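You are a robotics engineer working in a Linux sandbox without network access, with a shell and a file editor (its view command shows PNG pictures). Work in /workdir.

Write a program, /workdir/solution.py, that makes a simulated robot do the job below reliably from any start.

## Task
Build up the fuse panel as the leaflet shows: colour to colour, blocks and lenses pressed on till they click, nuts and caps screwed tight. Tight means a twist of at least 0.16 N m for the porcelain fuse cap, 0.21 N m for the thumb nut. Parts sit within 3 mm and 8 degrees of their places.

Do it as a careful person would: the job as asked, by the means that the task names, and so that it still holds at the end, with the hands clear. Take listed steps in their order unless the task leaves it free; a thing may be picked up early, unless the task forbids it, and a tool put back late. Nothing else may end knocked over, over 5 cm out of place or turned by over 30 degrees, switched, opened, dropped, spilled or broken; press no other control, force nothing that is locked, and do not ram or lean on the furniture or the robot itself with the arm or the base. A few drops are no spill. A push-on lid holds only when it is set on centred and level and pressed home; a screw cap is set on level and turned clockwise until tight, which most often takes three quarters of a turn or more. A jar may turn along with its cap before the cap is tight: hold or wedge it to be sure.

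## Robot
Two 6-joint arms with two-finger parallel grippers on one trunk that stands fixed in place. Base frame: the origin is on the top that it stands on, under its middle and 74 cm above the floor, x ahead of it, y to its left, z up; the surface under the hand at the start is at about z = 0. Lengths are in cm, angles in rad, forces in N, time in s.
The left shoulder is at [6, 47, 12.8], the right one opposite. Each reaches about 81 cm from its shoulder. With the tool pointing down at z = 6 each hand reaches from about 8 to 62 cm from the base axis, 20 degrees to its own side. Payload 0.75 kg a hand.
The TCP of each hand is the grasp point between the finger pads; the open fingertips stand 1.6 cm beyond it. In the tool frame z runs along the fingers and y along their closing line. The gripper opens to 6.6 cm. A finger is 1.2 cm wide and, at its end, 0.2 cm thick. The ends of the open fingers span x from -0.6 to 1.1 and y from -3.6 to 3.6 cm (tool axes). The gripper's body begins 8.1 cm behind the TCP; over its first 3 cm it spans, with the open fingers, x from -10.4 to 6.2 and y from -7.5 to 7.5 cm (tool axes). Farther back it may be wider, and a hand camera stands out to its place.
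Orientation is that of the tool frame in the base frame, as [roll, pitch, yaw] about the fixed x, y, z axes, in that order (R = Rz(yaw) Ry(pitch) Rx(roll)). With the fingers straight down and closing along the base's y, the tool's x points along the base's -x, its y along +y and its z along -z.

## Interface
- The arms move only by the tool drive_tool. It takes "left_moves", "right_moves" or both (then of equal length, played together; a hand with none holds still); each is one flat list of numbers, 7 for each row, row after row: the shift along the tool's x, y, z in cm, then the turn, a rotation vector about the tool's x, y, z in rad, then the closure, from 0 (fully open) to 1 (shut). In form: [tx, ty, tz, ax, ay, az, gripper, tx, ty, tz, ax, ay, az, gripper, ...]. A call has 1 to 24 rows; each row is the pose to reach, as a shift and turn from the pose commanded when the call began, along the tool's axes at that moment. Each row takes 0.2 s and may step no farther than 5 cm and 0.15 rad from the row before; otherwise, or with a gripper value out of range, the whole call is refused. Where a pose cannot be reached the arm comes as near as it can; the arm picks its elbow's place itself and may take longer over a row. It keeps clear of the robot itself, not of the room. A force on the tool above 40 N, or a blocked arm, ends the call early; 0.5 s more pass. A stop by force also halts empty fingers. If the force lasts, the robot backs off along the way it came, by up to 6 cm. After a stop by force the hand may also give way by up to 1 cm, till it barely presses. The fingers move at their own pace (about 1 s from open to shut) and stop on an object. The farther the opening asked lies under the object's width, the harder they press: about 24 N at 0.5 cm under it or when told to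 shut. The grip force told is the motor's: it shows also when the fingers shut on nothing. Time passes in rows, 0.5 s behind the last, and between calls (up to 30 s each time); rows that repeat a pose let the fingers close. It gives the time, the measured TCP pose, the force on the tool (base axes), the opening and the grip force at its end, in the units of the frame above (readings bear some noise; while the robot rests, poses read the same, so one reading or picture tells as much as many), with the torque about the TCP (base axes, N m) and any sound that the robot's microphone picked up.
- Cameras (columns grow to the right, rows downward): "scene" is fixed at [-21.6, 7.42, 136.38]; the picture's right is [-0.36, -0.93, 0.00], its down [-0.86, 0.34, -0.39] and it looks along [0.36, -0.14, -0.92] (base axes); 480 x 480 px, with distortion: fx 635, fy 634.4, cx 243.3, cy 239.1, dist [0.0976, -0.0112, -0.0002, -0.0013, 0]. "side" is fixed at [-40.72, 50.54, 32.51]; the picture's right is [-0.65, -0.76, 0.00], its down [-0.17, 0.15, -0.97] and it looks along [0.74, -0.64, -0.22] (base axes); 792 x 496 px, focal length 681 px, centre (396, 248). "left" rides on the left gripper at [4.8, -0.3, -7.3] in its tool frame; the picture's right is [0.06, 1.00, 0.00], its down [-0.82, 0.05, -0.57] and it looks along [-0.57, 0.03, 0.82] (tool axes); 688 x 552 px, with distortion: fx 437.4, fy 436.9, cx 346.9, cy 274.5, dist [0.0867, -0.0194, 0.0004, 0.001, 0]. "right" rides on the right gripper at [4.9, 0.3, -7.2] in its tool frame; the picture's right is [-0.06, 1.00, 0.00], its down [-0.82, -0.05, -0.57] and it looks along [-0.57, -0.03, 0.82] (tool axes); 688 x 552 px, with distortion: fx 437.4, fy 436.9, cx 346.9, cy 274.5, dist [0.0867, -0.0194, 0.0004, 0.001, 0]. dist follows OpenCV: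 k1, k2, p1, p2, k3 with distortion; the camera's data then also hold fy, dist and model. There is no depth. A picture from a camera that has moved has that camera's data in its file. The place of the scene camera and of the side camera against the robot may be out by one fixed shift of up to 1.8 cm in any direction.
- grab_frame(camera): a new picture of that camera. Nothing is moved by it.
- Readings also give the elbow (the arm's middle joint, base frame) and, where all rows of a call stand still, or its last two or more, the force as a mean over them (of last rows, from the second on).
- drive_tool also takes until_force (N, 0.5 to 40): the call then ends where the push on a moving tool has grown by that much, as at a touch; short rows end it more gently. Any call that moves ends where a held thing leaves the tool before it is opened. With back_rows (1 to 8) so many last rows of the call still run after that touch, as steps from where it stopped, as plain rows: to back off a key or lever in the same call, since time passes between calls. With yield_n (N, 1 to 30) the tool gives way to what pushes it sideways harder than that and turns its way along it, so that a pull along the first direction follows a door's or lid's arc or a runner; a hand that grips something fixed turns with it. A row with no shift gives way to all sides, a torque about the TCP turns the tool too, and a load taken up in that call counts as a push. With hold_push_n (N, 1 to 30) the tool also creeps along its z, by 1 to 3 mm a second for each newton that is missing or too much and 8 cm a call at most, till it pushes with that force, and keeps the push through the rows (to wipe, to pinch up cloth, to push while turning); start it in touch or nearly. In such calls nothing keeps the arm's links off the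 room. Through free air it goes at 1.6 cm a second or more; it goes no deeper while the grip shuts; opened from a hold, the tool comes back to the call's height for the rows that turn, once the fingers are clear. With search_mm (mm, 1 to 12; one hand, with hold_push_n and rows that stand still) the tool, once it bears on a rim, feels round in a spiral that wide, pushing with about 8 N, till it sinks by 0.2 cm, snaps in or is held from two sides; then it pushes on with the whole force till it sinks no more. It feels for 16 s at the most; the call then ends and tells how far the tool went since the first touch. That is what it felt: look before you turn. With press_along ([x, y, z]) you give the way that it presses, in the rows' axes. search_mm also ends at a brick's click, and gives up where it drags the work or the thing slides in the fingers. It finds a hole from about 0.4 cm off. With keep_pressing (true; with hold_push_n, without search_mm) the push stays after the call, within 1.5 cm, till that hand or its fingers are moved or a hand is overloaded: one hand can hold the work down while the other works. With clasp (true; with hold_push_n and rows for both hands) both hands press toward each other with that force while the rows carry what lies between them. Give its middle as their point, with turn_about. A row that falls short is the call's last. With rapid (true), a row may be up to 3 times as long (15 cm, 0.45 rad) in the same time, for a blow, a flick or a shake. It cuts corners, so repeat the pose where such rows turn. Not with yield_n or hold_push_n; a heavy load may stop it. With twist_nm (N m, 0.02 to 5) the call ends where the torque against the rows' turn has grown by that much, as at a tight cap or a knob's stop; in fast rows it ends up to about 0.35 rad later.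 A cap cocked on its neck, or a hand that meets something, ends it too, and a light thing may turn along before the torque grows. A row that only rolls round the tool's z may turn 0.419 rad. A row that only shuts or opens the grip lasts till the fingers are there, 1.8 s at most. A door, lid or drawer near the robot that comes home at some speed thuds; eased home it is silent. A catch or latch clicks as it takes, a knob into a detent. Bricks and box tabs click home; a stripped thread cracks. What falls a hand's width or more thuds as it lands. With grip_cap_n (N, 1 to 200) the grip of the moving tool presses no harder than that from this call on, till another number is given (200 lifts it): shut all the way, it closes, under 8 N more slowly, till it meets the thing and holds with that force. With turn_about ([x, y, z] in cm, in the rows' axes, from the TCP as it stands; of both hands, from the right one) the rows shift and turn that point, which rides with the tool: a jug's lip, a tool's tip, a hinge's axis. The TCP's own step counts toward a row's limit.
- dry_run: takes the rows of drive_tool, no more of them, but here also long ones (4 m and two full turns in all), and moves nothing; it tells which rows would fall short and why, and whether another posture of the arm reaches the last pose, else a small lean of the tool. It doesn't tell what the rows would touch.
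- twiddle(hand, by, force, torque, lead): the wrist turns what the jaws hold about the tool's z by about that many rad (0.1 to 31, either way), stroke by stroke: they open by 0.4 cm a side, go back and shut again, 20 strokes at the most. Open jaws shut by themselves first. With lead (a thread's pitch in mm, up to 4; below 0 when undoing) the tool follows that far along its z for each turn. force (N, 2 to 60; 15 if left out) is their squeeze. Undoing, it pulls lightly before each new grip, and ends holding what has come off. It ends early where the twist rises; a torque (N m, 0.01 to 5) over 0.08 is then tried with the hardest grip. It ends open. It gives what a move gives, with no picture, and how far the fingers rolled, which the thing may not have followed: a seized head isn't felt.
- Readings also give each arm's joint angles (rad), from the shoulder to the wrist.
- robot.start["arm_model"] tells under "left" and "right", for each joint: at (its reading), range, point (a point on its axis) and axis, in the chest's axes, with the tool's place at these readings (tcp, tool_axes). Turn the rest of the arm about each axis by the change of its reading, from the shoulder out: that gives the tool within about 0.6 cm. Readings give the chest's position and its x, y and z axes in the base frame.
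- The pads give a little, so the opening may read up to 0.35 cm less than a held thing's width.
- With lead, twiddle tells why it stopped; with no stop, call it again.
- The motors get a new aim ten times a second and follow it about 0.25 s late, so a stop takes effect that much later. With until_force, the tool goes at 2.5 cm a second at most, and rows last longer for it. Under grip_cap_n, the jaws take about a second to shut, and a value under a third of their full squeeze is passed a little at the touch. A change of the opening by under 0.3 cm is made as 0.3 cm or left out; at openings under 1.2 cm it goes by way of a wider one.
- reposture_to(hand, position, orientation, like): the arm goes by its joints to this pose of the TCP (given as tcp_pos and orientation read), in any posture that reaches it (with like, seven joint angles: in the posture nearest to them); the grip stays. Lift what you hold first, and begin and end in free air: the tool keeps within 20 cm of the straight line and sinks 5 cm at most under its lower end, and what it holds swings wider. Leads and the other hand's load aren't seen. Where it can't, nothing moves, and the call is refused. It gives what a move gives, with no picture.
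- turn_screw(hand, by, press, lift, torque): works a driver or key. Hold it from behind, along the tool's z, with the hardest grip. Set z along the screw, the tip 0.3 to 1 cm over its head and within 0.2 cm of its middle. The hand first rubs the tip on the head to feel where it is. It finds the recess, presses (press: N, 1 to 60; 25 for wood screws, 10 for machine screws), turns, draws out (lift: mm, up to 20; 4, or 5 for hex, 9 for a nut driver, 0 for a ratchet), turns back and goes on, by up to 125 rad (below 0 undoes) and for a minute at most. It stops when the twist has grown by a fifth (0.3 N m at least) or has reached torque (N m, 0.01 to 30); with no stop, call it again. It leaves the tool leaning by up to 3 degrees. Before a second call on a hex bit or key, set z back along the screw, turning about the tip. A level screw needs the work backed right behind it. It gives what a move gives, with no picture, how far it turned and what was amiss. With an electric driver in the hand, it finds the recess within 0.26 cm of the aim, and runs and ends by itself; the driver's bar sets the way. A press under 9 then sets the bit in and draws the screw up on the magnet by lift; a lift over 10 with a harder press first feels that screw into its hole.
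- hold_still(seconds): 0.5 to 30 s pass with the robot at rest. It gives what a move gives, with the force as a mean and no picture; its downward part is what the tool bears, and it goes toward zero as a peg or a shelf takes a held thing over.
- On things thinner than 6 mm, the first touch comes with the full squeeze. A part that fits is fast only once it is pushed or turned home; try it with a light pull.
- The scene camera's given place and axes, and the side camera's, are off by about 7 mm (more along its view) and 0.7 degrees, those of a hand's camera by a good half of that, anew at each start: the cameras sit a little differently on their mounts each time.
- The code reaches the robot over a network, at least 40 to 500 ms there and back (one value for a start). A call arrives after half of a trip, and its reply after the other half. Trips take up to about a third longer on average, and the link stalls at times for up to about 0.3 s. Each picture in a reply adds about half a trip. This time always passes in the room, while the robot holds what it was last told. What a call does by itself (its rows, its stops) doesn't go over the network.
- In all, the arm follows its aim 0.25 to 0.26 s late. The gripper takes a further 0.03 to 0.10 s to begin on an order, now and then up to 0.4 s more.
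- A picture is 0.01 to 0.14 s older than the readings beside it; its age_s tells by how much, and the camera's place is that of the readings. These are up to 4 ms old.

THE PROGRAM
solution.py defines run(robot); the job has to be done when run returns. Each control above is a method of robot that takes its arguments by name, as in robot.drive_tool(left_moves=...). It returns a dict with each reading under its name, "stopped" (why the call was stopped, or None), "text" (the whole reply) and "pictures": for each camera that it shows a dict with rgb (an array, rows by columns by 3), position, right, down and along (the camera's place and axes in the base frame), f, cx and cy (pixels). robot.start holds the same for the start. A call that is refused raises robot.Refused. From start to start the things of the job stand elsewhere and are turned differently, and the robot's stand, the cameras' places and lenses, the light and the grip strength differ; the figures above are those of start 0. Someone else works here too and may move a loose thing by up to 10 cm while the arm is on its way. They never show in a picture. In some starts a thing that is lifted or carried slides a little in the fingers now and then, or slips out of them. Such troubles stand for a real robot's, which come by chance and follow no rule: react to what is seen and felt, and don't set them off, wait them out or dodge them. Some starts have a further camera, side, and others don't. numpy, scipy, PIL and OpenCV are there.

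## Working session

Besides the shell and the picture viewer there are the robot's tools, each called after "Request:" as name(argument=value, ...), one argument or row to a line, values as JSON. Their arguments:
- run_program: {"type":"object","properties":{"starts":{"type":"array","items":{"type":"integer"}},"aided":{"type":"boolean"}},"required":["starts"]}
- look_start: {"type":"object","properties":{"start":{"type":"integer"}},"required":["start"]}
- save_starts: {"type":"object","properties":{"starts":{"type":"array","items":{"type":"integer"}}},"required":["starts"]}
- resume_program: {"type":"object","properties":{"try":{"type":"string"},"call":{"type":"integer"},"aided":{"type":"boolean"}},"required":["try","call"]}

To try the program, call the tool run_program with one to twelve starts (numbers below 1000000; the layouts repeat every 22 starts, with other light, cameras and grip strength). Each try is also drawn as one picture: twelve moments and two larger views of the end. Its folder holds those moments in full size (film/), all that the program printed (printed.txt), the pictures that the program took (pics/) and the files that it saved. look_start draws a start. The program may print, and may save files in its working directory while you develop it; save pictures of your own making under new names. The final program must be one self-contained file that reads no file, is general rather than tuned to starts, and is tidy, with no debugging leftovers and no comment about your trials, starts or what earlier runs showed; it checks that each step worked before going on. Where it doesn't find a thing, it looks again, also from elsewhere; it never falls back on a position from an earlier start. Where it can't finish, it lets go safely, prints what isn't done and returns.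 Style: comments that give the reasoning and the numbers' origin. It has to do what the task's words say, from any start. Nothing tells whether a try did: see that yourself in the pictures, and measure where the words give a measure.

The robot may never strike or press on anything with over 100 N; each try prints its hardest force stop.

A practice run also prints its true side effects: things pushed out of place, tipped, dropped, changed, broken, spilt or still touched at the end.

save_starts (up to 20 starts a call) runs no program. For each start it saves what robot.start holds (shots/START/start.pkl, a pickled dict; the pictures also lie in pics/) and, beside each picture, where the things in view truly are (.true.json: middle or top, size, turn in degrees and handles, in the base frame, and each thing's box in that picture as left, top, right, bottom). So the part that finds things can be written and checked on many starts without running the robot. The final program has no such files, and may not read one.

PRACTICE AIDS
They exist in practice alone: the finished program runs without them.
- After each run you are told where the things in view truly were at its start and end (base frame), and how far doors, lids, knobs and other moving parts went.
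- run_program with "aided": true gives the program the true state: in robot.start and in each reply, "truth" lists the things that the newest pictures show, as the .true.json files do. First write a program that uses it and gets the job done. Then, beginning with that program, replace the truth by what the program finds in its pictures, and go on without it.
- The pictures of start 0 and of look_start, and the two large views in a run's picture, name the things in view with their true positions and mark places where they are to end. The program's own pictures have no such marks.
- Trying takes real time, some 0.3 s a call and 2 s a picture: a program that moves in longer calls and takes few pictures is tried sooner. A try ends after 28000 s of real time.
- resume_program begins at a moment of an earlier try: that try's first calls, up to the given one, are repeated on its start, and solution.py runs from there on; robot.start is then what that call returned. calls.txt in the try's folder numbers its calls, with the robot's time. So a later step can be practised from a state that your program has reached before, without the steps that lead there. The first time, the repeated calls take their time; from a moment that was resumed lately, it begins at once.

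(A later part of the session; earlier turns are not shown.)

```bash
cd /workdir; cat src/s8_handling.py
```

```text
# ---------------------------------------------------------------- handling

# Where each arm looks to see its share of the table.
SURVEY = {'right': [(46, -48), (26, -52), (26, -34), (47, -30), (46, -12), (27, -16), (10, -31),
                    (9, -14), (16, 1), (33, 3)],
          'left': [(52, 24), (52, 6), (36, -6), (36, 10), (36, 26), (20, 24), (20, 8), (18, -8),
                   (6, 14), (6, 28)]}
# The pads fix a held part's y and its turns about x and z; the rest may slide.
IN_HAND = (.15, .03, .15, .012, .04, .015)
SURE = .68      # true parts score more from close by, other things less

# What a hand holds: the part as it stood, the grip, and the part in the tool's frame.
Load = namedtuple('Load', 'part grip held')


def in_air(model, foot=-99.):
    """A part's shapes as they show from close by, with nothing hidden above the height foot."""
    brass = all(shape.colour.endswith(('brass', 'black')) for shape in model)
    return [shape._replace(foot=foot, colour='polished' if brass else shape.colour)
            for shape in model]


def in_hand(view, held, behind='table'):
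    """The held part with its pose in the tool's frame fitted to the view."""
    model, drawing = in_air(held.model), dict(camera=view.arm.mount, behind=behind)
    stayed = fit(view, model, held.pose, IN_HAND, (20, 10, 4), spacing=4, **drawing)
    # It slides downward, if at all: that is along the fingers unless the hand is tilted.
    aside = .15 if view.tool[2, 2] < -.98 else .8
    start = scan(view, model, held.pose, np.array([aside, 0, 1.3, 0, .3, 0]), **drawing)
    slid = fit(view, model, held.pose, (aside, .03, .8, .012, .3, .015), (10, 6, 4), start=start,
               spacing=4, **drawing)
    found = slid if slid.quality > stayed.quality + .08 else stayed
    return replace(held, pose=found.pose, score=found.quality)


def screened(view, held):
    """The pixels that the fingers and the held part hide; the cover's holes can be seen through."""
    labels = paint(view, held.model, inv(view.arm.mount) @ held.pose)[0]
    solid = [not (s.layer == 1 and s.colour in ('any', 'table')) for s in held.model] + [False]
    return view.hidden | (cv2.dilate(np.uint8(solid)[labels], np.ones((11, 11), np.uint8)) > 0)


class Handler:
    """Finds things on the table, and picks them up and sets them down."""

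    def __init__(self, robot):
        self.robot = robot
        self.arms = {hand: Arm(robot, hand) for hand in ('right', 'left')}
        self.scene = Scene()
        self.random = np.random.default_rng(0)
        self.load = None

    def park(self, arm):
        side = np.sign(arm.shoulder[1])
        rest = pose(attitude(-.3 * side), (30, 42 * side, 26))
        if norm(arm.tool[:3, 3] - rest[:3, 3]) > 6:
            arm.follow(Terrain(self.scene).route(arm, rest))

    def travel(self, arm, goal):
        """Take the arm to a pose, with the other one out of its way."""
        for other in self.arms.values():
            if other is not arm:
                self.park(other)
        terrain = Terrain(self.scene)
        if self.load is None:
            arm.follow(terrain.route(arm, goal))
        else:
            arm.follow(terrain.route(arm, goal, self.load.held.points[::4]), speed=.65)
        if norm(difference(arm.tool, goal) * [1, 1, 1, 15, 15, 15]) > 2:
            raise Trouble(f'the {arm.hand} hand did not get where it was sent')

    def look_at(self, arm, aim, distance, turn=0., tilt=0., lean=0.):
        """A view of a point, or None if there is no roomy pose for it."""
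        aim = np.r_[aim, 0.][:3]
        T = Terrain(self.scene).viewpoint(arm, aim, distance, bearing(arm, aim) + turn, tilt, lean)
        if T is None:
            return None
        self.travel(arm, T)
        if arm.opening < FULL_WIDTH:        # shut fingers hide half of the picture
            arm.set_opening(FULL_WIDTH)
        return arm.look()

    def sweep(self, arm, turn):
        views = [self.look_at(arm, aim, 34, turn * (-1) ** i)
                 for i, aim in enumerate(SURVEY[arm.hand])]
        return [view for view in views if view is not None]

    def sight_panel(self, arm, panel):
        """Look at the panel from a dozen postures, which tell the joints' errors apart."""
        model, views = bare_panel(), []
        nearest, spread = (19, .42) if arm.hand == 'right' else (24, .3)
        for k in range(24):
            aim = panel[:3, 3] + [*self.random.uniform(-3, 3, 2), 2]
            view = self.look_at(arm, aim, nearest + self.random.uniform(0, 9),
                                (k % 12 - 5.5) * spread, *self.random.uniform(-.4, .4, 2))
            if view is None:
                continue
            views.append(view)
            found = find_plate(view, model, 2.5, ROUGHLY) or fit(
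                view, model, panel, ROUGHLY,
                start=scan(view, model, panel, np.array([3.5, 3.5, 0, 0, 0, .12])))
            if found.quality > .62 and found.count > 100:
                arm.note_panel(view, found)
            if k >= 11 and len(arm.sightings) >= 10:
                break
        if len(arm.sightings) < 4:
            raise Trouble(f'the {arm.hand} camera does not see the panel well')
        return views

    def survey(self):
        """Calibrate both arms on the panel, and find all that stands on the table."""
        views, panel = [], None
        for arm in self.arms.values():
            own = []
            for turn in (.5, -.9):
                own += self.sweep(arm, turn)
                arm.gain = white_balance(own)
                for view in own:
                    view.refresh()
                if panel is None:
                    fits = (find_plate(view, bare_panel(), 2.5, ROUGHLY) for view in own)
                    best = max(filter(None, fits), default=None,
                               key=lambda found: found.quality * found.count)
                    panel = best and level(best.pose)
                if panel is not None:
                    break
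            else:
                raise Trouble('the panel is nowhere to be seen')
            own += self.sight_panel(arm, panel)
            arm.fingers = arm.find_fingers(own)
            panel = calibrate([a for a in self.arms.values() if a.fingers], panel)
            views += own
        self.scene.panel = panel
        for view in views:
            view.refresh()
            self.scene.look_for_cover(view)
        for view in views * 2:      # the second round drops what later views disprove
            self.scene.look_for_parts(view)
        for view in views:
            self.scene.chart(view)

    def candidates(self, kind, colour, least_score=SURE):
        return [part for part in self.scene.loose
                if (part.kind, part.colour) == (kind, colour) and part.score > least_score]

    def search(self, kind, colour, places):
        """Look at places on the table until one more part of this sort is known."""
        known = len(self.candidates(kind, colour))
        self.scene.missed.add((kind, colour))
        for place in places:
            arms = sorted(self.arms.values(), key=lambda arm: norm(arm.shoulder[:2] - place[:2]))
            views = (self.look_at(arm, place[:2], 26, self.random.uniform(-1, 1)) for arm in arms)
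            view = next(filter(None, views), None)
            if view is not None:
                if kind == 'cover':
                    self.scene.look_for_cover(view)
                self.scene.observe(view)
            if len(self.candidates(kind, colour)) > known:
                return

    def search_round(self, part, place):
        """Look for a part that has gone from a place: it may have rolled, or have been moved."""
        self.search(part.kind, part.colour, [place[:2], *lathe([(10, 0)], *place[:2], sides=5)])

    def choose(self, kind, colour):
        """The part of this sort that is easiest to get at, and the next move for it."""
        for searched in (False, True):
            plans = [(part, Planner(self.scene, self.arms, part).plan(part))
                     for part in self.candidates(kind, colour)]
            plans = [plan for plan in plans if plan[1] is not None]
            if plans:
                return min(plans, key=lambda plan: plan[1].cost)
            if not searched:
                doubtful = [part.waist for part in self.candidates(kind, colour, 0.)]
                self.search(kind, colour, doubtful + list(np.array(sum(SURVEY.values(), []))))
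        raise Trouble(f'no {colour} {kind} is to be had')

    def inspect(self, arm, part):
        """Read the part afresh from close by; None if it is not there."""
        view = arm.look()
        if part.kind == 'cover':
            found = fit(view, part.model, level(part.pose), ON_TABLE)
            readings = [replace(part, pose=found.pose, score=found.quality, distance=15.)]
        else:
            readings = [measure(view, part, (24, 10, 4))]
            if readings[0].score < .85:
                readings += [self.scene.identify(view, part.colour, middle)
                             for middle in patches(view, part.colour)
                             if norm(view.ground(middle, part.waist[2]) - part.waist) < 3]
        best = max(filter(None, readings), key=lambda reading: reading.trust)
        # A side in shade matches poorly; at the very place of the last reading that bears it out.
        if best is readings[0] and best.score > .48 and norm(best.waist - part.waist) < .35:
            best.score = max(best.score, (best.score + part.score) / 2)
        if best.score > .6:
            self.scene.add(best, overruling=True)
        self.scene.loose = [other for other in self.scene.loose if other is not part]
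        self.scene.observe(view)
        alike = set(self.scene.overlapping(best)) & set(self.candidates(part.kind, part.colour))
        return next(iter(alike), None)

    def refit(self, view, behind='table'):
        """Measure where the load now sits in the fingers."""
        self.load = self.load._replace(held=in_hand(view, self.load.held, behind))
        return self.load.held

    def look_ahead(self, part, move, checked):
        """Look at one more thing that a move relies on; False if all are checked.

        Things may have been moved to where a tilted hand's body comes low, or
        to where the part is to be set down.
        """
        arm, wishes = move.grip.arm, []
        if part.kind == 'block' and part.top < 1.5:
            across = np.arctan2(*part.pose[1::-1, 2]) - bearing(arm, part.waist)
            wishes.append((part.waist, 22, wrap(2 * across) / 2, .3))
        tools = [move.grip.tool] * int(move.grip.tool[2, 2] > -.97)
        tools += [move.target.pose @ inv(move.grip.held)] if move.target else []
        for tool in tools:
            points = np.concatenate(arm_points(arm, arm.solve(tool), move.grip.opening))
            low = points[points[:, 2] < 6.5] * [1, 1, 0]
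            wishes.append(((low.min(0) + low.max(0)) / 2, 30))
        for aim, distance, *attitudes in wishes:
            if all(norm(aim - other) > 5 or distance != far for other, far in checked):
                checked.append((aim, distance))
                view = self.look_at(arm, aim, distance, *attitudes)
                if view is not None:
                    self.scene.observe(view)
                return True
        return False

    def approach(self, grip):
        """Bring the open fingers round a part, stopping at anything in their way."""
        arm, tool = grip.arm, grip.tool
        # The fingers must be in line with the part before they get down to it.
        aside = abs(apply(inv(tool) @ arm.tool, TIP * Z)[1])
        if aside + .5 > (grip.opening - grip.span) / 2:
            arm.settle(tool @ shift(z=.7 - grip.back), TIP * Z, .1, 3)
        for goal, speed in ((tool @ shift(z=-1.2), .5), (tool, .25)):
            if not arm.slide(goal, speed, until_force=14) and norm((arm.tool - tool)[:3, 3]) > .6:
                raise Trouble(f'something is in the way of the {arm.hand} hand')
        for _ in range(2):
            arm.settle(tool, TIP * Z, .12, 3)
            if norm(apply(arm.tool, TIP * Z) - apply(tool, TIP * Z)) < .7:
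                return
        raise Trouble(f'the {arm.hand} hand does not get to its part')

    def pick(self, part, grip):
        """Pick the part up; False if things are not as planned."""
        arm = grip.arm
        arm.opening = grip.opening
        self.scene.failed_grips.append(grip.tool)       # until it has worked
        self.travel(arm, grip.tool @ shift(z=-grip.back))
        known = len(self.candidates(part.kind, part.colour))
        seen = self.inspect(arm, part)
        if len(self.candidates(part.kind, part.colour)) < known:
            self.search_round(part, part.waist)
            return False
        change = seen and motion_between(part, seen)
        if change is None or norm(seen.waist - part.waist) > 1.2:
            return False
        grip = grip._replace(tool=change @ grip.tool)
        if Terrain(self.scene, without=seen).blocked(arm, grip.tool, grip.opening):
            return False
        self.approach(grip)
        if not self.grasp(replace(seen, pose=change @ part.pose), grip):
            self.inspect(arm, seen)
            return False
        self.scene.loose.remove(seen)
        self.scene.failed_grips.pop()
        arm.slide(shift(z=3.5) @ grip.tool)
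        self.refit(arm.look())
        return True

    def grasp(self, part, grip, tolerance=.4):
        """Shut the fingers on the part; if the width is not its own, let go and draw back."""
        arm = grip.arm
        arm.set_opening(0)
        if abs(arm.width + .1 - grip.span) > tolerance:     # the pads give by about 0.1 cm
            arm.set_opening(grip.opening)
            arm.slide(grip.tool @ shift(z=-grip.back))
            return False
        held = replace(part, pose=grip.held.copy())
        held.pose[[0, 2], 3] = (inv(arm.tool) @ part.pose)[[0, 2], 3]
        self.load = Load(part, grip, held)
        return True

    def put_down(self, target):
        grip = self.load.grip
        arm, planned = grip.arm, target.pose @ inv(grip.held)
        self.scene.failed_grips.append(planned)         # until it has worked
        self.travel(arm, shift(z=3) @ planned)
        self.scene.failed_grips.pop()
        held = self.refit(arm.look())
        tool = target.pose @ inv(held.pose)
        if arm.solve(tool) is None:
            tool = planned
        if arm.slide(shift(z=.8) @ tool, until_force=14):
            arm.slide(shift(z=-.15) @ tool, .2, until_force=7)
        waist = apply(arm.tool, held.waist)
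        standing = target.resting(target.pose[:3, :3], *waist[:2])
        arm.set_opening(grip.opening)
        self.load = None
        self.scene.loose.append(standing)
        arm.slide(planned @ shift(z=-grip.back), .4)
        if self.inspect(arm, standing) is None:
            self.search_round(standing, waist)

    def fetch(self, kind, colour):
        """Get a part of this sort into the right hand, held as it is built in."""
        checked = []
        for _ in range(8):
            part, move = self.choose(kind, colour)
            while self.look_ahead(part, move, checked):
                part, move = self.choose(kind, colour)
            if self.pick(part, move.grip):
                if move.target is None:
                    return
                self.put_down(move.target)
        raise Trouble(f'the {colour} {kind} could not be picked up')

    def empty_hands(self):
        """After a mishap, put back what is still held, or look for it where it fell."""
        if self.load is None:
            return
        part, grip, _ = self.load
        arm = grip.arm
        arm.drive([np.eye(4)])
        if arm.width > grip.span - .6:
            self.put_down(part)
        else:
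            self.load = None
            self.search_round(part, arm.tool[:3, 3])


def motion_between(part, seen):
    """The shift and turn on the table from one reading of a part to another, if they are alike."""
    turn, alike = 0., part.pose[:3, 2] @ seen.pose[:3, 2]
    either_way = seen.kind in TOP_MARKS and not seen.top
    if (abs(alike) if either_way else alike) < np.cos(.3):
        return None
    if part.kind in ('block', 'cover') or abs(part.pose[2, 2]) < .9:
        axis = 2 if abs(part.pose[2, 2]) < .9 else 0
        turn = np.arctan2(*seen.pose[1::-1, axis]) - np.arctan2(*part.pose[1::-1, axis])
        turn = wrap(2 * turn) / 2
    return pose(rot_z(turn), seen.waist) @ shift(*-part.waist) if abs(turn) < .3 else None
```

```bash
cd /workdir; cat src/s4_arm.py; cat src/s7_motion.py
```

```text
# -------------------------------------------------------------------- arms

# Friction holds each joint until the command leads it by about this much (rad).
DEAD_BAND = np.array([.005, .007, .0075, .002, .002, .0055])
FULL_WIDTH = 6.6
SHOULDERS = {'left': np.array([6., 47., 12.8]), 'right': np.array([6., -47., 12.8])}


def read_pose(reply, hand):
    roll, pitch, yaw = reply[hand + '_orientation']
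    return pose(rot_z(yaw) @ rot_y(pitch) @ rot_x(roll), reply[hand + '_tcp_pos'])


class Arm:
    """One arm, addressed by true poses: it allows for the readings' errors and for friction."""

    def __init__(self, robot, hand):
        self.robot, self.hand = robot, hand
        self.shoulder = SHOULDERS[hand]
        self.signs = np.array([-1, 1, 1, -1, 1, -1]) if hand == 'left' else np.ones(6)
        self.take(robot.start)
        self.given_mount = inv(self.read) @ camera_pose(robot.start['pictures'][hand])
        self.mount = self.given_mount
        self.offset, self.flex = np.zeros(6), np.zeros(6)
        self.gain = np.ones(3, np.float32)
        self.fingers, self.sightings, self.calibrated = None, [], False
        self.play = np.zeros(6)         # how far the command leads each joint
        self.opening = FULL_WIDTH       # the opening last asked for
        self.heard = ''                 # the sounds since this was last emptied

    def take(self, reply):
        self.reply = reply
        self.read = read_pose(reply, self.hand)
        self.joints = np.delete(reply[self.hand + '_joint angles'], 2) * self.signs
        self.width = reply[self.hand + '_width']

    def error(self, q):
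        """By how much the true joint angles exceed the readings."""
        return self.offset + self.flex * weight_torque(self.shoulder, q)

    def corrected(self, read, joints):
        return (read @ inv(forward(self.shoulder, joints))
                @ forward(self.shoulder, joints + self.error(joints)))

    @property
    def tool(self):
        return self.corrected(self.read, self.joints)

    @property
    def posture(self):
        q = inverse(self.shoulder, self.tool)
        return self.joints + self.error(self.joints) if q is None else q

    def leeway(self, q):
        """How far each joint is from the nearer end of its range."""
        return np.minimum(q - self.offset - JOINT_LOW, JOINT_HIGH - q + self.offset)

    def solve(self, T):
        """The true joint angles for a tool pose, or None if it is out of range."""
        q = inverse(self.shoulder, T)
        return q if q is not None and self.leeway(q).min() > 0 else None

    def look(self):
        picture = self.robot.grab_frame(camera=self.hand)['pictures'][self.hand]
        return View(self, picture)

    def drive(self, steps, **options):
        """One call through poses in the tool's frame; False if a stop asked for ends it."""
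        rows = [[*step[:3, 3], *rotvec(step[:3, :3]), 1 - self.opening / FULL_WIDTH]
                for step in steps]
        try:
            self.take(self.robot.drive_tool(**{self.hand + '_moves': np.ravel(rows).tolist()},
                                            **options))
        except self.robot.Refused as refusal:
            raise Trouble(f'a move of the {self.hand} arm was refused: {refusal}') from None
        self.heard += self.reply.get('heard') or ''
        stopped = self.reply['stopped']
        if stopped or 'hold_push_n' in options:
            self.play = np.zeros(6)
        if stopped and 'left the tool' in stopped:
            raise Slipped(f'a part slipped out of the {self.hand} hand')
        if stopped and not options.keys() & {'until_force', 'twist_nm', 'search_mm'}:
            raise Trouble(f'the {self.hand} arm was stopped: {stopped}')
        return not stopped

    def strides(self, path):
        """Each step of a joint path in rows: a row may go 5 cm and turn 0.15 rad."""
        poses = [forward(self.shoulder, q) for q in path]
        steps = np.array([difference(b, a) for a, b in zip(poses, poses[1:])])
        return np.maximum(norm(steps[:, :3], axis=1) / 4.8, norm(steps[:, 3:], axis=1) / .144)

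    def follow(self, path, speed=.85, **options):
        """Go through true joint angles at a share of the top speed, easing in and out."""
        here, play = self.posture, self.play
        path = np.array([here, *path])
        distance = np.r_[0, np.cumsum(self.strides(path) + 1e-6)]
        count = int(distance[-1] / speed + min(1.5, 4 * distance[-1])) + 1
        ramp = np.minimum(np.minimum(np.arange(count) + 1, np.arange(count, 0, -1) * .8), 2)
        marks = np.cumsum(ramp) / ramp.sum() * distance[-1]
        stations = np.array([np.interp(marks, distance, joint) for joint in path.T]).T
        commands = [here - self.error(here) + play]
        turning_point = here
        for q in stations:
            # The command leads each joint by its dead band, the way it has to go.
            moving = abs(q - turning_point) > .0006
            play = np.where(moving, DEAD_BAND * np.sign(q - turning_point), play)
            turning_point = np.where(moving, q, turning_point)
            command = q - self.error(q) + play
            pieces = int(self.strides([commands[-1], command])[0]) + 1
            commands += list(np.linspace(commands[-1], command, pieces + 1)[1:])
        # A joint that is left at the edge of its dead band creeps on, so the lead is taken back.
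        commands += [commands[-1], commands[-1] - .8 * play]
        poses = [forward(self.shoulder, q) for q in commands]
        while len(poses) > 1:
            # About 20 rows a call keep its whole turn under half a revolution.
            count = 20 if len(poses) > 23 else len(poses) - 1
            if not self.drive([inv(poses[0]) @ T for T in poses[1:count + 1]], **options):
                return False
            poses = poses[count:]
        # After a short move, what a joint fell short by still lies in its play.
        small = abs(path - here).max(0) < .03
        self.play = np.clip(.2 * play + small * (path[-1] - self.posture), -DEAD_BAND, DEAD_BAND)
        return True

    def line(self, start, end):
        """Joint angles along the straight line between two poses, or None if out of range."""
        step = difference(end, start)
        count = int(max(norm(step[:3]), 15 * norm(step[3:]))) + 1
        path = [self.solve(nudged(start, step * (i + 1) / count)) for i in range(count)]
        return None if any(q is None for q in path) else path

    def slide(self, T, speed=.5, **options):
        path = self.line(self.tool, T)
        if path is None:
            raise Trouble(f'the {self.hand} arm cannot reach that far')
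        return self.follow(path, speed, **options)

    def settle(self, T, point=np.zeros(3), tolerance=.03, tries=5):
        """Bring a point that rides on the tool to where the tool pose T puts it.

        The big joints stick and slip by a millimetre or so; the last of the
        sideways error is taken out with the wrist, which tilts the tool by 0.3
        degrees for each millimetre.
        """
        for _ in range(tries):
            tool = self.tool
            miss = np.r_[apply(T, point) - apply(tool, point), difference(T, tool)[3:]]
            if norm(miss[:3]) > .25 or norm(miss[3:]) > .03:
                self.slide(T)
            elif norm(miss[:2]) > tolerance or abs(miss[5]) > tolerance / 5:
                q = self.posture
                J = jacobian(self.shoulder, q, apply(tool, point))[[0, 1, 5], 3:]
                self.follow([q + np.r_[0, 0, 0, np.linalg.solve(J, miss[[0, 1, 5]])]])
            else:
                break

    def set_opening(self, opening, **options):
        self.opening = float(np.clip(opening, 0, FULL_WIDTH))
        self.drive([np.eye(4)], **options)

    def press(self, force, seconds=1., aside=np.zeros(3), **options):
        """Push straight down with a force, and shift the command sideways meanwhile."""
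        R = self.tool[:3, :3]
        return self.drive([shift(*aside @ R)] * round(seconds * 5), hold_push_n=force,
                          press_along=(-R[2]).tolist(), **options)

    @property
    def twist(self):
        """The torque (N m) that the wrist exerts, clockwise from above."""
        return -self.read[:3, 2] @ self.reply[self.hand + '_torque']

    def find_fingers(self, views):
        """Where the open fingers truly are, in the tool's frame that the given mount implies."""
        view = copy(views[0])
        view.rgb = np.mean([v.rgb for v in views], axis=0).astype(np.uint8)     # blurs all else
        model = finger_shapes(view.width)
        drawing = dict(camera=self.given_mount, behind='any', hidden=view.rim)
        fits = []
        for corner in product((-.6, 0, .6), repeat=3):      # edges within a finger can mislead
            start = scan(view, model, shift(*corner), np.array([.6, .6, .6, 0, 0, 0]), **drawing)
            fits.append(fit(view, model, np.eye(4), [.5] * 3 + [.006] * 3, (16, 10, 6, 4, 3),
                            start=start, spacing=4, **drawing))
        return max(fits, key=lambda found: found.quality)

    def note_panel(self, view, found):
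        """Keep a sighting of the panel for the calibration."""
        # The arm's own scatter, 0.3 mm and 0.1 degrees at the hand, as it shows at the panel.
        lever = np.eye(6)
        lever[:3, 3:] = np.cross(np.eye(3), found.pose[:3, 3] - view.tool[:3, 3]).T
        scatter = lever @ np.diag(np.square([.03] * 3 + [.002] * 3)) @ lever.T
        self.sightings.append((view.read, view.joints, view.camera, found.pose,
                               whitening(found.information, scatter)))

    def misses(self, x, panel):
        """Adopt the calibration x; how far the fingers and the panel then are from their pictures.

        x holds the joints' offsets, their flex per N m and the mount's error,
        in units of their usual spread.
        """
        self.offset = x[:6] * [.02, .02, .02, .05, .05, .05]
        self.flex = [0, 0, .0008, -.0055, -.006, 0] + x[6:12] * [0, .0005, .001, .002, .002, 0]
        self.mount = nudged(self.given_mount, x[12:] * [.4, .4, .4, .01, .01, .01])
        weight = whitening(self.fingers.information, np.diag(np.square([.015] * 3 + [.002] * 3)))
        rows = [weight @ difference(self.given_mount @ inv(self.mount), self.fingers.pose)]
        for read, joints, assumed, seen, weight in self.sightings:
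            camera = self.corrected(read, joints) @ self.mount
            rows.append(weight @ difference(assumed @ inv(camera) @ panel, seen))
        return np.concatenate(rows)


def whitening(information, scatter):
    covariance = np.linalg.inv(information + 1e-3 * np.eye(6)) + scatter
    return np.linalg.cholesky(np.linalg.inv(covariance)).T


def calibrate(arms, guess):
    """Calibrate the arms so that all their sightings show one panel, flat on the table."""
    def panel(x):
        return nudged(guess, x[:6] * [3, 3, .02, .001, .001, .2])

    def misses(x):
        own = x[6:].reshape(-1, 18)
        return np.concatenate([x] + [arm.misses(y, panel(x)) for arm, y in zip(arms, own)])

    x = least_squares(misses, np.zeros(6 + 18 * len(arms)), loss='soft_l1', f_scale=2,
                      max_nfev=15).x
    misses(x)
    for arm in arms:
        arm.calibrated = True
    return panel(x)


# ------------------------------------------------------------------ motion
# The arm is a cloud of points that has to stay above a map of heights. So
# the way straight up from a free pose is always free.

PAD, TIP = .37, 1.6         # the middle of the fingertips' edge, in the tool's x and z


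def lattice(x, y, z, step):
    ticks = [np.linspace(low, high, int((high - low) / step) + 2) for low, high in (x, y, z)]
    return np.stack(np.meshgrid(*ticks), -1).reshape(-1, 3)


@lru_cache(maxsize=None)
def hand_points(opening):
    """Points of the fingers, and of the rest of the hand, in the tool's frame."""
    fingers = [[x, side * (opening / 2 + out * (.13 + .46 * back)), TIP - back]
               for back in (0, .6, 1.3, 2.1, 3, 4, 5) for side in (-1, 1) for out in (0, 1)
               for x in np.linspace(-.13 - .36 * back, .87 + .2 * back, 3)]
    half = opening / 2 + 4.3
    body = [lattice((-3, 2.6), (-half, half), (-8, -4.2), 2.4),     # the fingers' carriages
            lattice((-3.2, 3.2), (-7.7, 7.7), (-11, -8), 3.1),      # their rail
            lattice((3, 6.4), (-1.6, 1.6), (-10, -6.8), 3.5),       # the camera
            lattice((-10.4, -3), (-2.5, 2.5), (-14, -9.3), 2.6),    # a bracket opposite
            lattice((-3.5, 3.5), (-3.5, 3.5), (-23, -13), 3.6)]     # the wrist
    return np.array(fingers), np.concatenate(body)


def arm_points(arm, q, opening):
    """The same in the base frame, with the forearm's underside."""
    elbow, wrist, _, tool = links(arm.shoulder, q)
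    fingers, body = hand_points(round(opening, 1))
    forearm = np.linspace(wrist, elbow, 7)[:, None] + 3 * (np.array([X, -X, Y, -Y]) - Z)
    return apply(tool, fingers), np.r_[apply(tool, body), forearm.reshape(-1, 3)]


def sunk(points, heights):
    """How far the points reach into the heights; below 0 if they are clear."""
    return (heights[cells(points)] - points[:, 2]).max()


def attitude(heading, tilt=0., lean=0.):
    """A tool's rotation. Tilt swings the fingers toward the heading and lowers the camera."""
    return rot_z(heading) @ rot_y(-tilt) @ rot_x(lean) @ DOWN


def outward(arm, point):
    """The level direction from the arm's shoulder to a point."""
    way = (point - arm.shoulder) * [1, 1, 0]
    return way / norm(way)


def bearing(arm, point):
    return np.arctan2(*outward(arm, point)[1::-1])


class Terrain:
    """The heights of all things, widened by several margins."""

    def __init__(self, scene, without=None):
        known, unknown = scene.known_heights(without), scene.unknown_heights()
        self.known = known
        self.close = cv2.dilate(known, round_kernel(.25))
        self.near = cv2.dilate(known, round_kernel(.75))
        self.unknown = cv2.dilate(unknown, round_kernel(.5))
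        self.wide = cv2.dilate(np.maximum(known, unknown), round_kernel(1.5))
        free = (np.maximum(known, unknown) == 0).astype(np.uint8)
        self.room = cv2.distanceTransform(free, cv2.DIST_L2, 5) * CELL

    def blocked(self, arm, T, opening):
        """Whether a pose is out of reach, or well inside a known thing."""
        q = arm.solve(T)
        return q is None or sunk(np.concatenate(arm_points(arm, q, opening)), self.known) > .3

    def cost(self, arm, T, opening):
        """How awkward a pose is: under 1 is good, infinite is out of reach or in a known thing."""
        q = arm.solve(T)
        if q is None or arm.leeway(q).min() < .05:      # some is kept for corrections
            return np.inf
        fingers, body = arm_points(arm, q, opening)
        if sunk(fingers, self.close) > -.1 or sunk(body, self.near) > -.6:
            return np.inf
        from_dome = norm(body - [*arm.shoulder[:2], DOME_HEIGHT], axis=1).min() - DOME_RADIUS
        return ((np.maximum(1 - arm.leeway(q) / .4, 0) ** 2).sum() * 2.5
                + np.clip(.8 - from_dome, 0, 1) * 6
                + min(max(sunk(fingers, self.near), 0), 1.5)
                + min(max(sunk(body, self.wide) + 1.5, 0), 4) * .5
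                + max(sunk(np.r_[fingers, body], self.unknown), 0) * 2)

    def free_roll(self, arm, T):
        """The widest range of the last joint through which the hand can turn at this pose."""
        q = inverse(arm.shoulder, T)
        angles = np.linspace(JOINT_LOW[5] + .15, JOINT_HIGH[5] - .15, 58) + arm.offset[5]
        bodies = [arm_points(arm, np.r_[q[:5], angle], 5.)[1] for angle in angles]
        free = [max(sunk(body, self.near) + .6, sunk(body, self.unknown)) < 0 for body in bodies]
        runs = [[angle for angle, _ in run]
                for ok, run in groupby(zip(angles, free), lambda entry: entry[1]) if ok]
        widest = max(runs, key=len, default=arm.posture[5] + np.array([-.5, .5]))
        return widest[0], widest[-1]

    def danger(self, arm, path, load):
        """How much of a joint path passes within 1.5 cm of something, or lower than a cap is tall.

        A part may have been moved to any place that was seen free.
        """
        total = 0.
        for q in path:
            points = np.concatenate([*arm_points(arm, q, arm.width),
                                     apply(forward(arm.shoulder, q), load)])
            total += np.clip(max(sunk(points, self.wide) + 1.5, 6.3 - points[:, 2].min()), 0, 4)
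        return total

    def route(self, arm, goal, load=np.zeros((0, 3))):
        """A joint path up, across and down to the goal that keeps clear, or most nearly so."""
        def ascent(q, height):
            path, T = [q], forward(arm.shoulder, q)
            # Where the arm cannot rise straight, it draws toward the middle of its reach.
            way = outward(arm, T[:3, 3]) * np.sign(35 - norm((T[:3, 3] - arm.shoulder)[:2]))
            while T[2, 3] < height - .01:
                rise = min(1.5, height - T[2, 3]) * Z
                steps = (shift(*rise + aside * way) @ T for aside in (0, .5, 1, 2))
                T = next((step for step in steps if arm.solve(step) is not None), None)
                if T is None:
                    break
                path.append(arm.solve(T))
            return path

        def between(a, b):
            return list(np.linspace(a, b, int(2 * arm.strides([a, (a + b) / 2, b]).sum()) + 2)[1:])

        if arm.solve(goal) is None:
            raise Trouble(f'the {arm.hand} arm cannot reach that far')
        options = []
        for detour, height in product(range(5), (0, 8, 10.5, 13, 16, 20, 25)):
            up, down = ascent(arm.posture, height), ascent(arm.solve(goal), height)
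            stops = [up[-1], down[-1]]
            if detour:
                middle = forward(arm.shoulder, np.mean(stops, axis=0))
                inward = -outward(arm, middle[:3, 3])
                aside = (8 * inward, 8 * X, 16 * inward, 15 * X)[detour - 1]
                stops.insert(1, arm.solve(shift(*aside) @ middle))
                if stops[1] is None:
                    continue
            across = [q for a, b in zip(stops, stops[1:]) for q in between(a, b)]
            danger = self.danger(arm, [up[-1]] + across, load)
            options.append((danger + .02 * len(options), up[1:] + across + down[-2::-1]))
            if danger == 0:
                break
        return min(options, key=lambda option: option[0])[1]

    def viewpoint(self, arm, aim, distance, heading, tilt=0., lean=0.):
        """A roomy tool pose, near the attitude wished for, from which the camera faces aim."""
        options = sorted(product(np.arange(-3, 3.1, .25), (0, .25, .5), (.42, .6, .8), (0, 5, 10)),
                         key=lambda o: abs(o[0]) + 3 * o[1] + 3 * o[2] + .15 * o[3])
        for turn, more_tilt, angle, farther in options:
            # The fingers hide what lies more than 0.8 rad from their direction.
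            R = attitude(heading + turn, tilt + more_tilt, lean)
            sight = R @ [-np.sin(angle), 0, np.cos(angle)]
            T = pose(R, aim - (distance + farther) * sight - R @ arm.mount[:3, 3])
            if (self.cost(arm, T, FULL_WIDTH) < 1.2 and norm((T[:3, 3] - arm.shoulder)[:2]) > 20
                    and sunk(np.concatenate(arm_points(arm, arm.solve(T), FULL_WIDTH)),
                             self.wide) < -2):
                return T
        return None


# ---------------------------------------------------------------- planning
# A part is built in by the right hand, from straight above. One that lies on
# its side, or beyond that hand's reach, is first set down again: picked with
# the hand tilted one way and set down with it tilted the other way, it makes
# a quarter turn.

# The fingertips' height above a part's underside while it is built in: low
# enough for a firm hold, high enough to clear the panel when the part is home.
BUILD_GRIPS = {'block': 1., 'ring': 1.15, 'cartridge': 3., 'nut': .4, 'lens': .6, 'cap': 3.6,
               'cover': .6}
HEADINGS = np.radians(np.arange(0, 360, 15))
QUARTER = np.pi / 2
REGRIP_COST = 4.

# tool: the pose that holds the part. held: the part's pose in the tool's frame.
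# span: its width between the fingers. back: how far short the hand stops to look at it.
Grip = namedtuple('Grip', 'arm tool held span opening back')
# target: the part as it is to be set down, or None if it can be built in.
Move = namedtuple('Move', 'cost grip target')


def grip_at(arm, part, tool):
    """The grip at a tool pose, shifted so that the part lies midway between the fingers."""
    span = KINDS['cover'].width
    if part.kind != 'cover':
        across = apply(inv(tool), part.points)[:, 1]
        span, tool = np.ptp(across), tool @ shift(y=(across.min() + across.max()) / 2)
    back = (part.points[:, 2].max() - apply(tool, TIP * Z)[2] + 1.5) / -tool[2, 2]
    return Grip(arm, tool, inv(tool) @ part.pose, span, min(span + 1.8, FULL_WIDTH),
                np.clip(back, 4, 6.5))


def closing_headings(part):
    """The tool's headings at which the fingers meet two opposite sides of the part."""
    level = [axis for axis in part.pose[:3, :3].T if abs(axis[2]) < .5]
    if part.kind != 'block':
        if abs(part.pose[2, 2]) > .9:
            return HEADINGS
        level = [part.pose[:3, 2], np.cross(Z, part.pose[:3, 2])]
    return [np.arctan2(axis[1], axis[0]) + flip for axis in level for flip in (0, np.pi)]


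def turns_to_upright(R):
    return round(angle_between(R[:3, 2], Z) / QUARTER)


class Planner:
    def __init__(self, scene, arms, part):
        self.left, self.right = arms['left'], arms['right']
        self.terrain = Terrain(scene, without=part)
        self.panel, self.failed_grips = scene.panel, scene.failed_grips

    def grip_cost(self, grip):
        cost = self.terrain.cost(grip.arm, grip.tool, grip.opening)
        for step in (shift(z=-grip.back), shift(z=-grip.back / 2)):
            if cost < np.inf:
                cost = max(cost, self.terrain.cost(grip.arm, grip.tool @ step, grip.opening))
        liftable = cost < np.inf and grip.arm.solve(shift(z=5) @ grip.tool) is not None
        failures = sum(norm(difference(grip.tool, tool) * [1, 1, 1, 6, 6, 6]) < 2.5
                       for tool in self.failed_grips)
        return cost + 2 * failures if liftable else np.inf

    def to_build(self, part):
        """The best grip for building the part in from where it is."""
        if not part.upright or norm((part.waist - self.right.shoulder)[:2]) > 60:
            return None
        point = apply(part.pose, [0, RIB_Y * (part.kind == 'cover'), BUILD_GRIPS[part.kind]])
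        headings = HEADINGS
        if part.kind in ('block', 'cover'):
            headings = yaw_of(part.pose) + QUARTER * (part.kind == 'block') + np.array([0, np.pi])
        moves = []
        for heading in headings:
            R = attitude(heading)
            grip = grip_at(self.right, part, pose(R, point - R @ [PAD, 0, TIP]))
            cost = self.grip_cost(grip) + .1 * abs(wrap(heading - bearing(self.right, point)))
            if part.kind == 'cover':
                on_panel = self.panel @ shift(z=SPACER_TOP + 4) @ inv(grip.held)
                cost += self.terrain.cost(self.right, on_panel, 1.)
            moves.append(Move(cost, grip, None))
        return cheapest(moves)

    def to_free(self, part):
        """The best grip for taking a part out of a tight spot, and a roomy place for it."""
        moves = []
        for arm, R in product((self.left, self.right), map(attitude, closing_headings(part))):
            alongs = (0, -1, 1) if np.ptp(part.points @ R[:, 0]) > 4 else (0, -.4, .4)
            for along, depth, room in product(alongs, (.6, .2, -.2, -.5), (1.8, .8)):
                tool = pose(R, part.waist - R @ [PAD + along, 0, TIP - depth])
                grip = grip_at(arm, part, tool)
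                grip = grip._replace(opening=min(grip.span + room, FULL_WIDTH))
                insecure = 2 * abs(along) / max(alongs) - 2 * depth - .5 * room + .2 * grip.span
                moves.append(Move(self.grip_cost(grip) + insecure, grip, None))
        move = cheapest(moves)
        target = move and next(self.set_downs(part, move.grip, 0, False), None)
        return target and move._replace(target=target[1])

    def picks(self, part, turns_left):
        """Ways to pick the part for setting it down again: (cost, grip, turn), the best first."""
        best = {}
        for arm, heading, turn in product((self.left, self.right), closing_headings(part),
                                          (0, QUARTER, -QUARTER)):
            turned = rot(-turn * attitude(heading)[:, 1]) @ part.pose[:3, :3]
            if turns_to_upright(turned) > min(turns_left, turns_to_upright(part.pose) - bool(turn)):
                continue
            waists = [part.waist[2], part.resting(turned, 0, 0).waist[2]]
            tilts = -np.sign(turn) * np.arange(35, 56, 5) if turn else np.arange(-48, 49, 12)
            for tilt in np.radians(tilts):
                # The fingertips' lower corner stays 0.3 cm above the table at both ends.
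                both = np.array([tilt, tilt + turn])
                depth = ((waists - .5 * abs(np.sin(both)) - .3) / np.cos(both)).min()
                R = attitude(heading, tilt)
                tool = pose(R, part.waist - R @ [PAD, 0, TIP - np.clip(depth, .22, 1)])
                if arm.solve(tool) is None:
                    continue
                grip = grip_at(arm, part, tool)
                cost = self.grip_cost(grip) + (0 if turn else 1.5 * abs(tilt))
                cost += 3.5 * max(grip.span - 4.8, 0)       # little room is left beside the fingers
                key = arm.hand, turn, tilt, round(grip.span)
                if cost < best.get(key, (np.inf,))[0]:
                    best[key] = cost, grip, turn
        return sorted(best.values(), key=lambda pick: pick[0])

    def spots(self, part, arm, last):
        """Free places that the arm reaches, as (cost, x, y), the best first."""
        x, y, room = GRID_X[::10, ::10], GRID_Y[::10, ::10], self.terrain.room[::10, ::10]
        own, right = (np.hypot(x - a.shoulder[0], y - a.shoulder[1]) for a in (arm, self.right))
        way = np.hypot(x - part.waist[0], y - part.waist[1])
        cost = (.25 * np.maximum(8 - room, 0) + .015 * way
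                + .1 * np.maximum(own - 52, 0) + .1 * np.maximum(26 - own, 0)
                + (.12 if last else .03) * np.maximum(right - 50, 0))
        good = (room > KINDS[part.kind].height / 2 + 2) & (own < 67) & (own > 18) & (x > 2)
        if last:
            good &= right < 57
        return sorted(zip(cost[good], x[good], y[good]))[:45]

    def set_downs(self, part, grip, turn, last):
        """Ways to set the picked part down, as (cost, the part as it then stands)."""
        turned = part.resting(rot(-turn * grip.tool[:3, 1]) @ part.pose[:3, :3], 0, 0)
        for spot_cost, x, y in self.spots(part, grip.arm, last):
            options = []
            for heading in HEADINGS[::2]:
                target = pose(rot_z(heading), (x, y, 0)) @ turned.pose
                cost = self.grip_cost(grip._replace(tool=target @ inv(grip.held)))
                if cost < 8:
                    options.append((spot_cost + cost, replace(part, pose=target)))
            options.sort(key=lambda option: option[0])
            yield from options[:1 if turned.upright and part.kind != 'block' else None]

    def search(self, part, regrips):
        """The first move of a good plan with so many set-downs, with the whole plan's cost."""
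        if regrips == 0:
            return self.to_build(part)
        best = None
        for pick_cost, grip, turn in self.picks(part, regrips - 1)[:8]:
            if best is not None and best.cost < pick_cost + 2:
                break
            options = sorted(islice(self.set_downs(part, grip, turn, regrips == 1), 16),
                             key=lambda option: option[0])
            plans = ((cost, target, self.search(target, regrips - 1)) for cost, target in options)
            for cost, target, rest in islice((plan for plan in plans if plan[2]), 4 // regrips):
                best = cheapest([best, Move(pick_cost + cost + rest.cost, grip, target)])
        return best

    def plan(self, part):
        best = None
        for regrips in range(1 if part.kind == 'cover' else 4):
            if best is not None and best.cost < REGRIP_COST * regrips + 2:
                break
            move = self.search(part, regrips)
            best = cheapest([best, move and move._replace(cost=move.cost + REGRIP_COST * regrips)])
        if best is None and part.kind != 'cover':
            move = self.to_free(part)
            best = move and move._replace(cost=move.cost + REGRIP_COST * 4)
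        return best


def cheapest(moves):
    return min((move for move in moves if move is not None and move.cost < np.inf),
               key=lambda move: move.cost, default=None)
```

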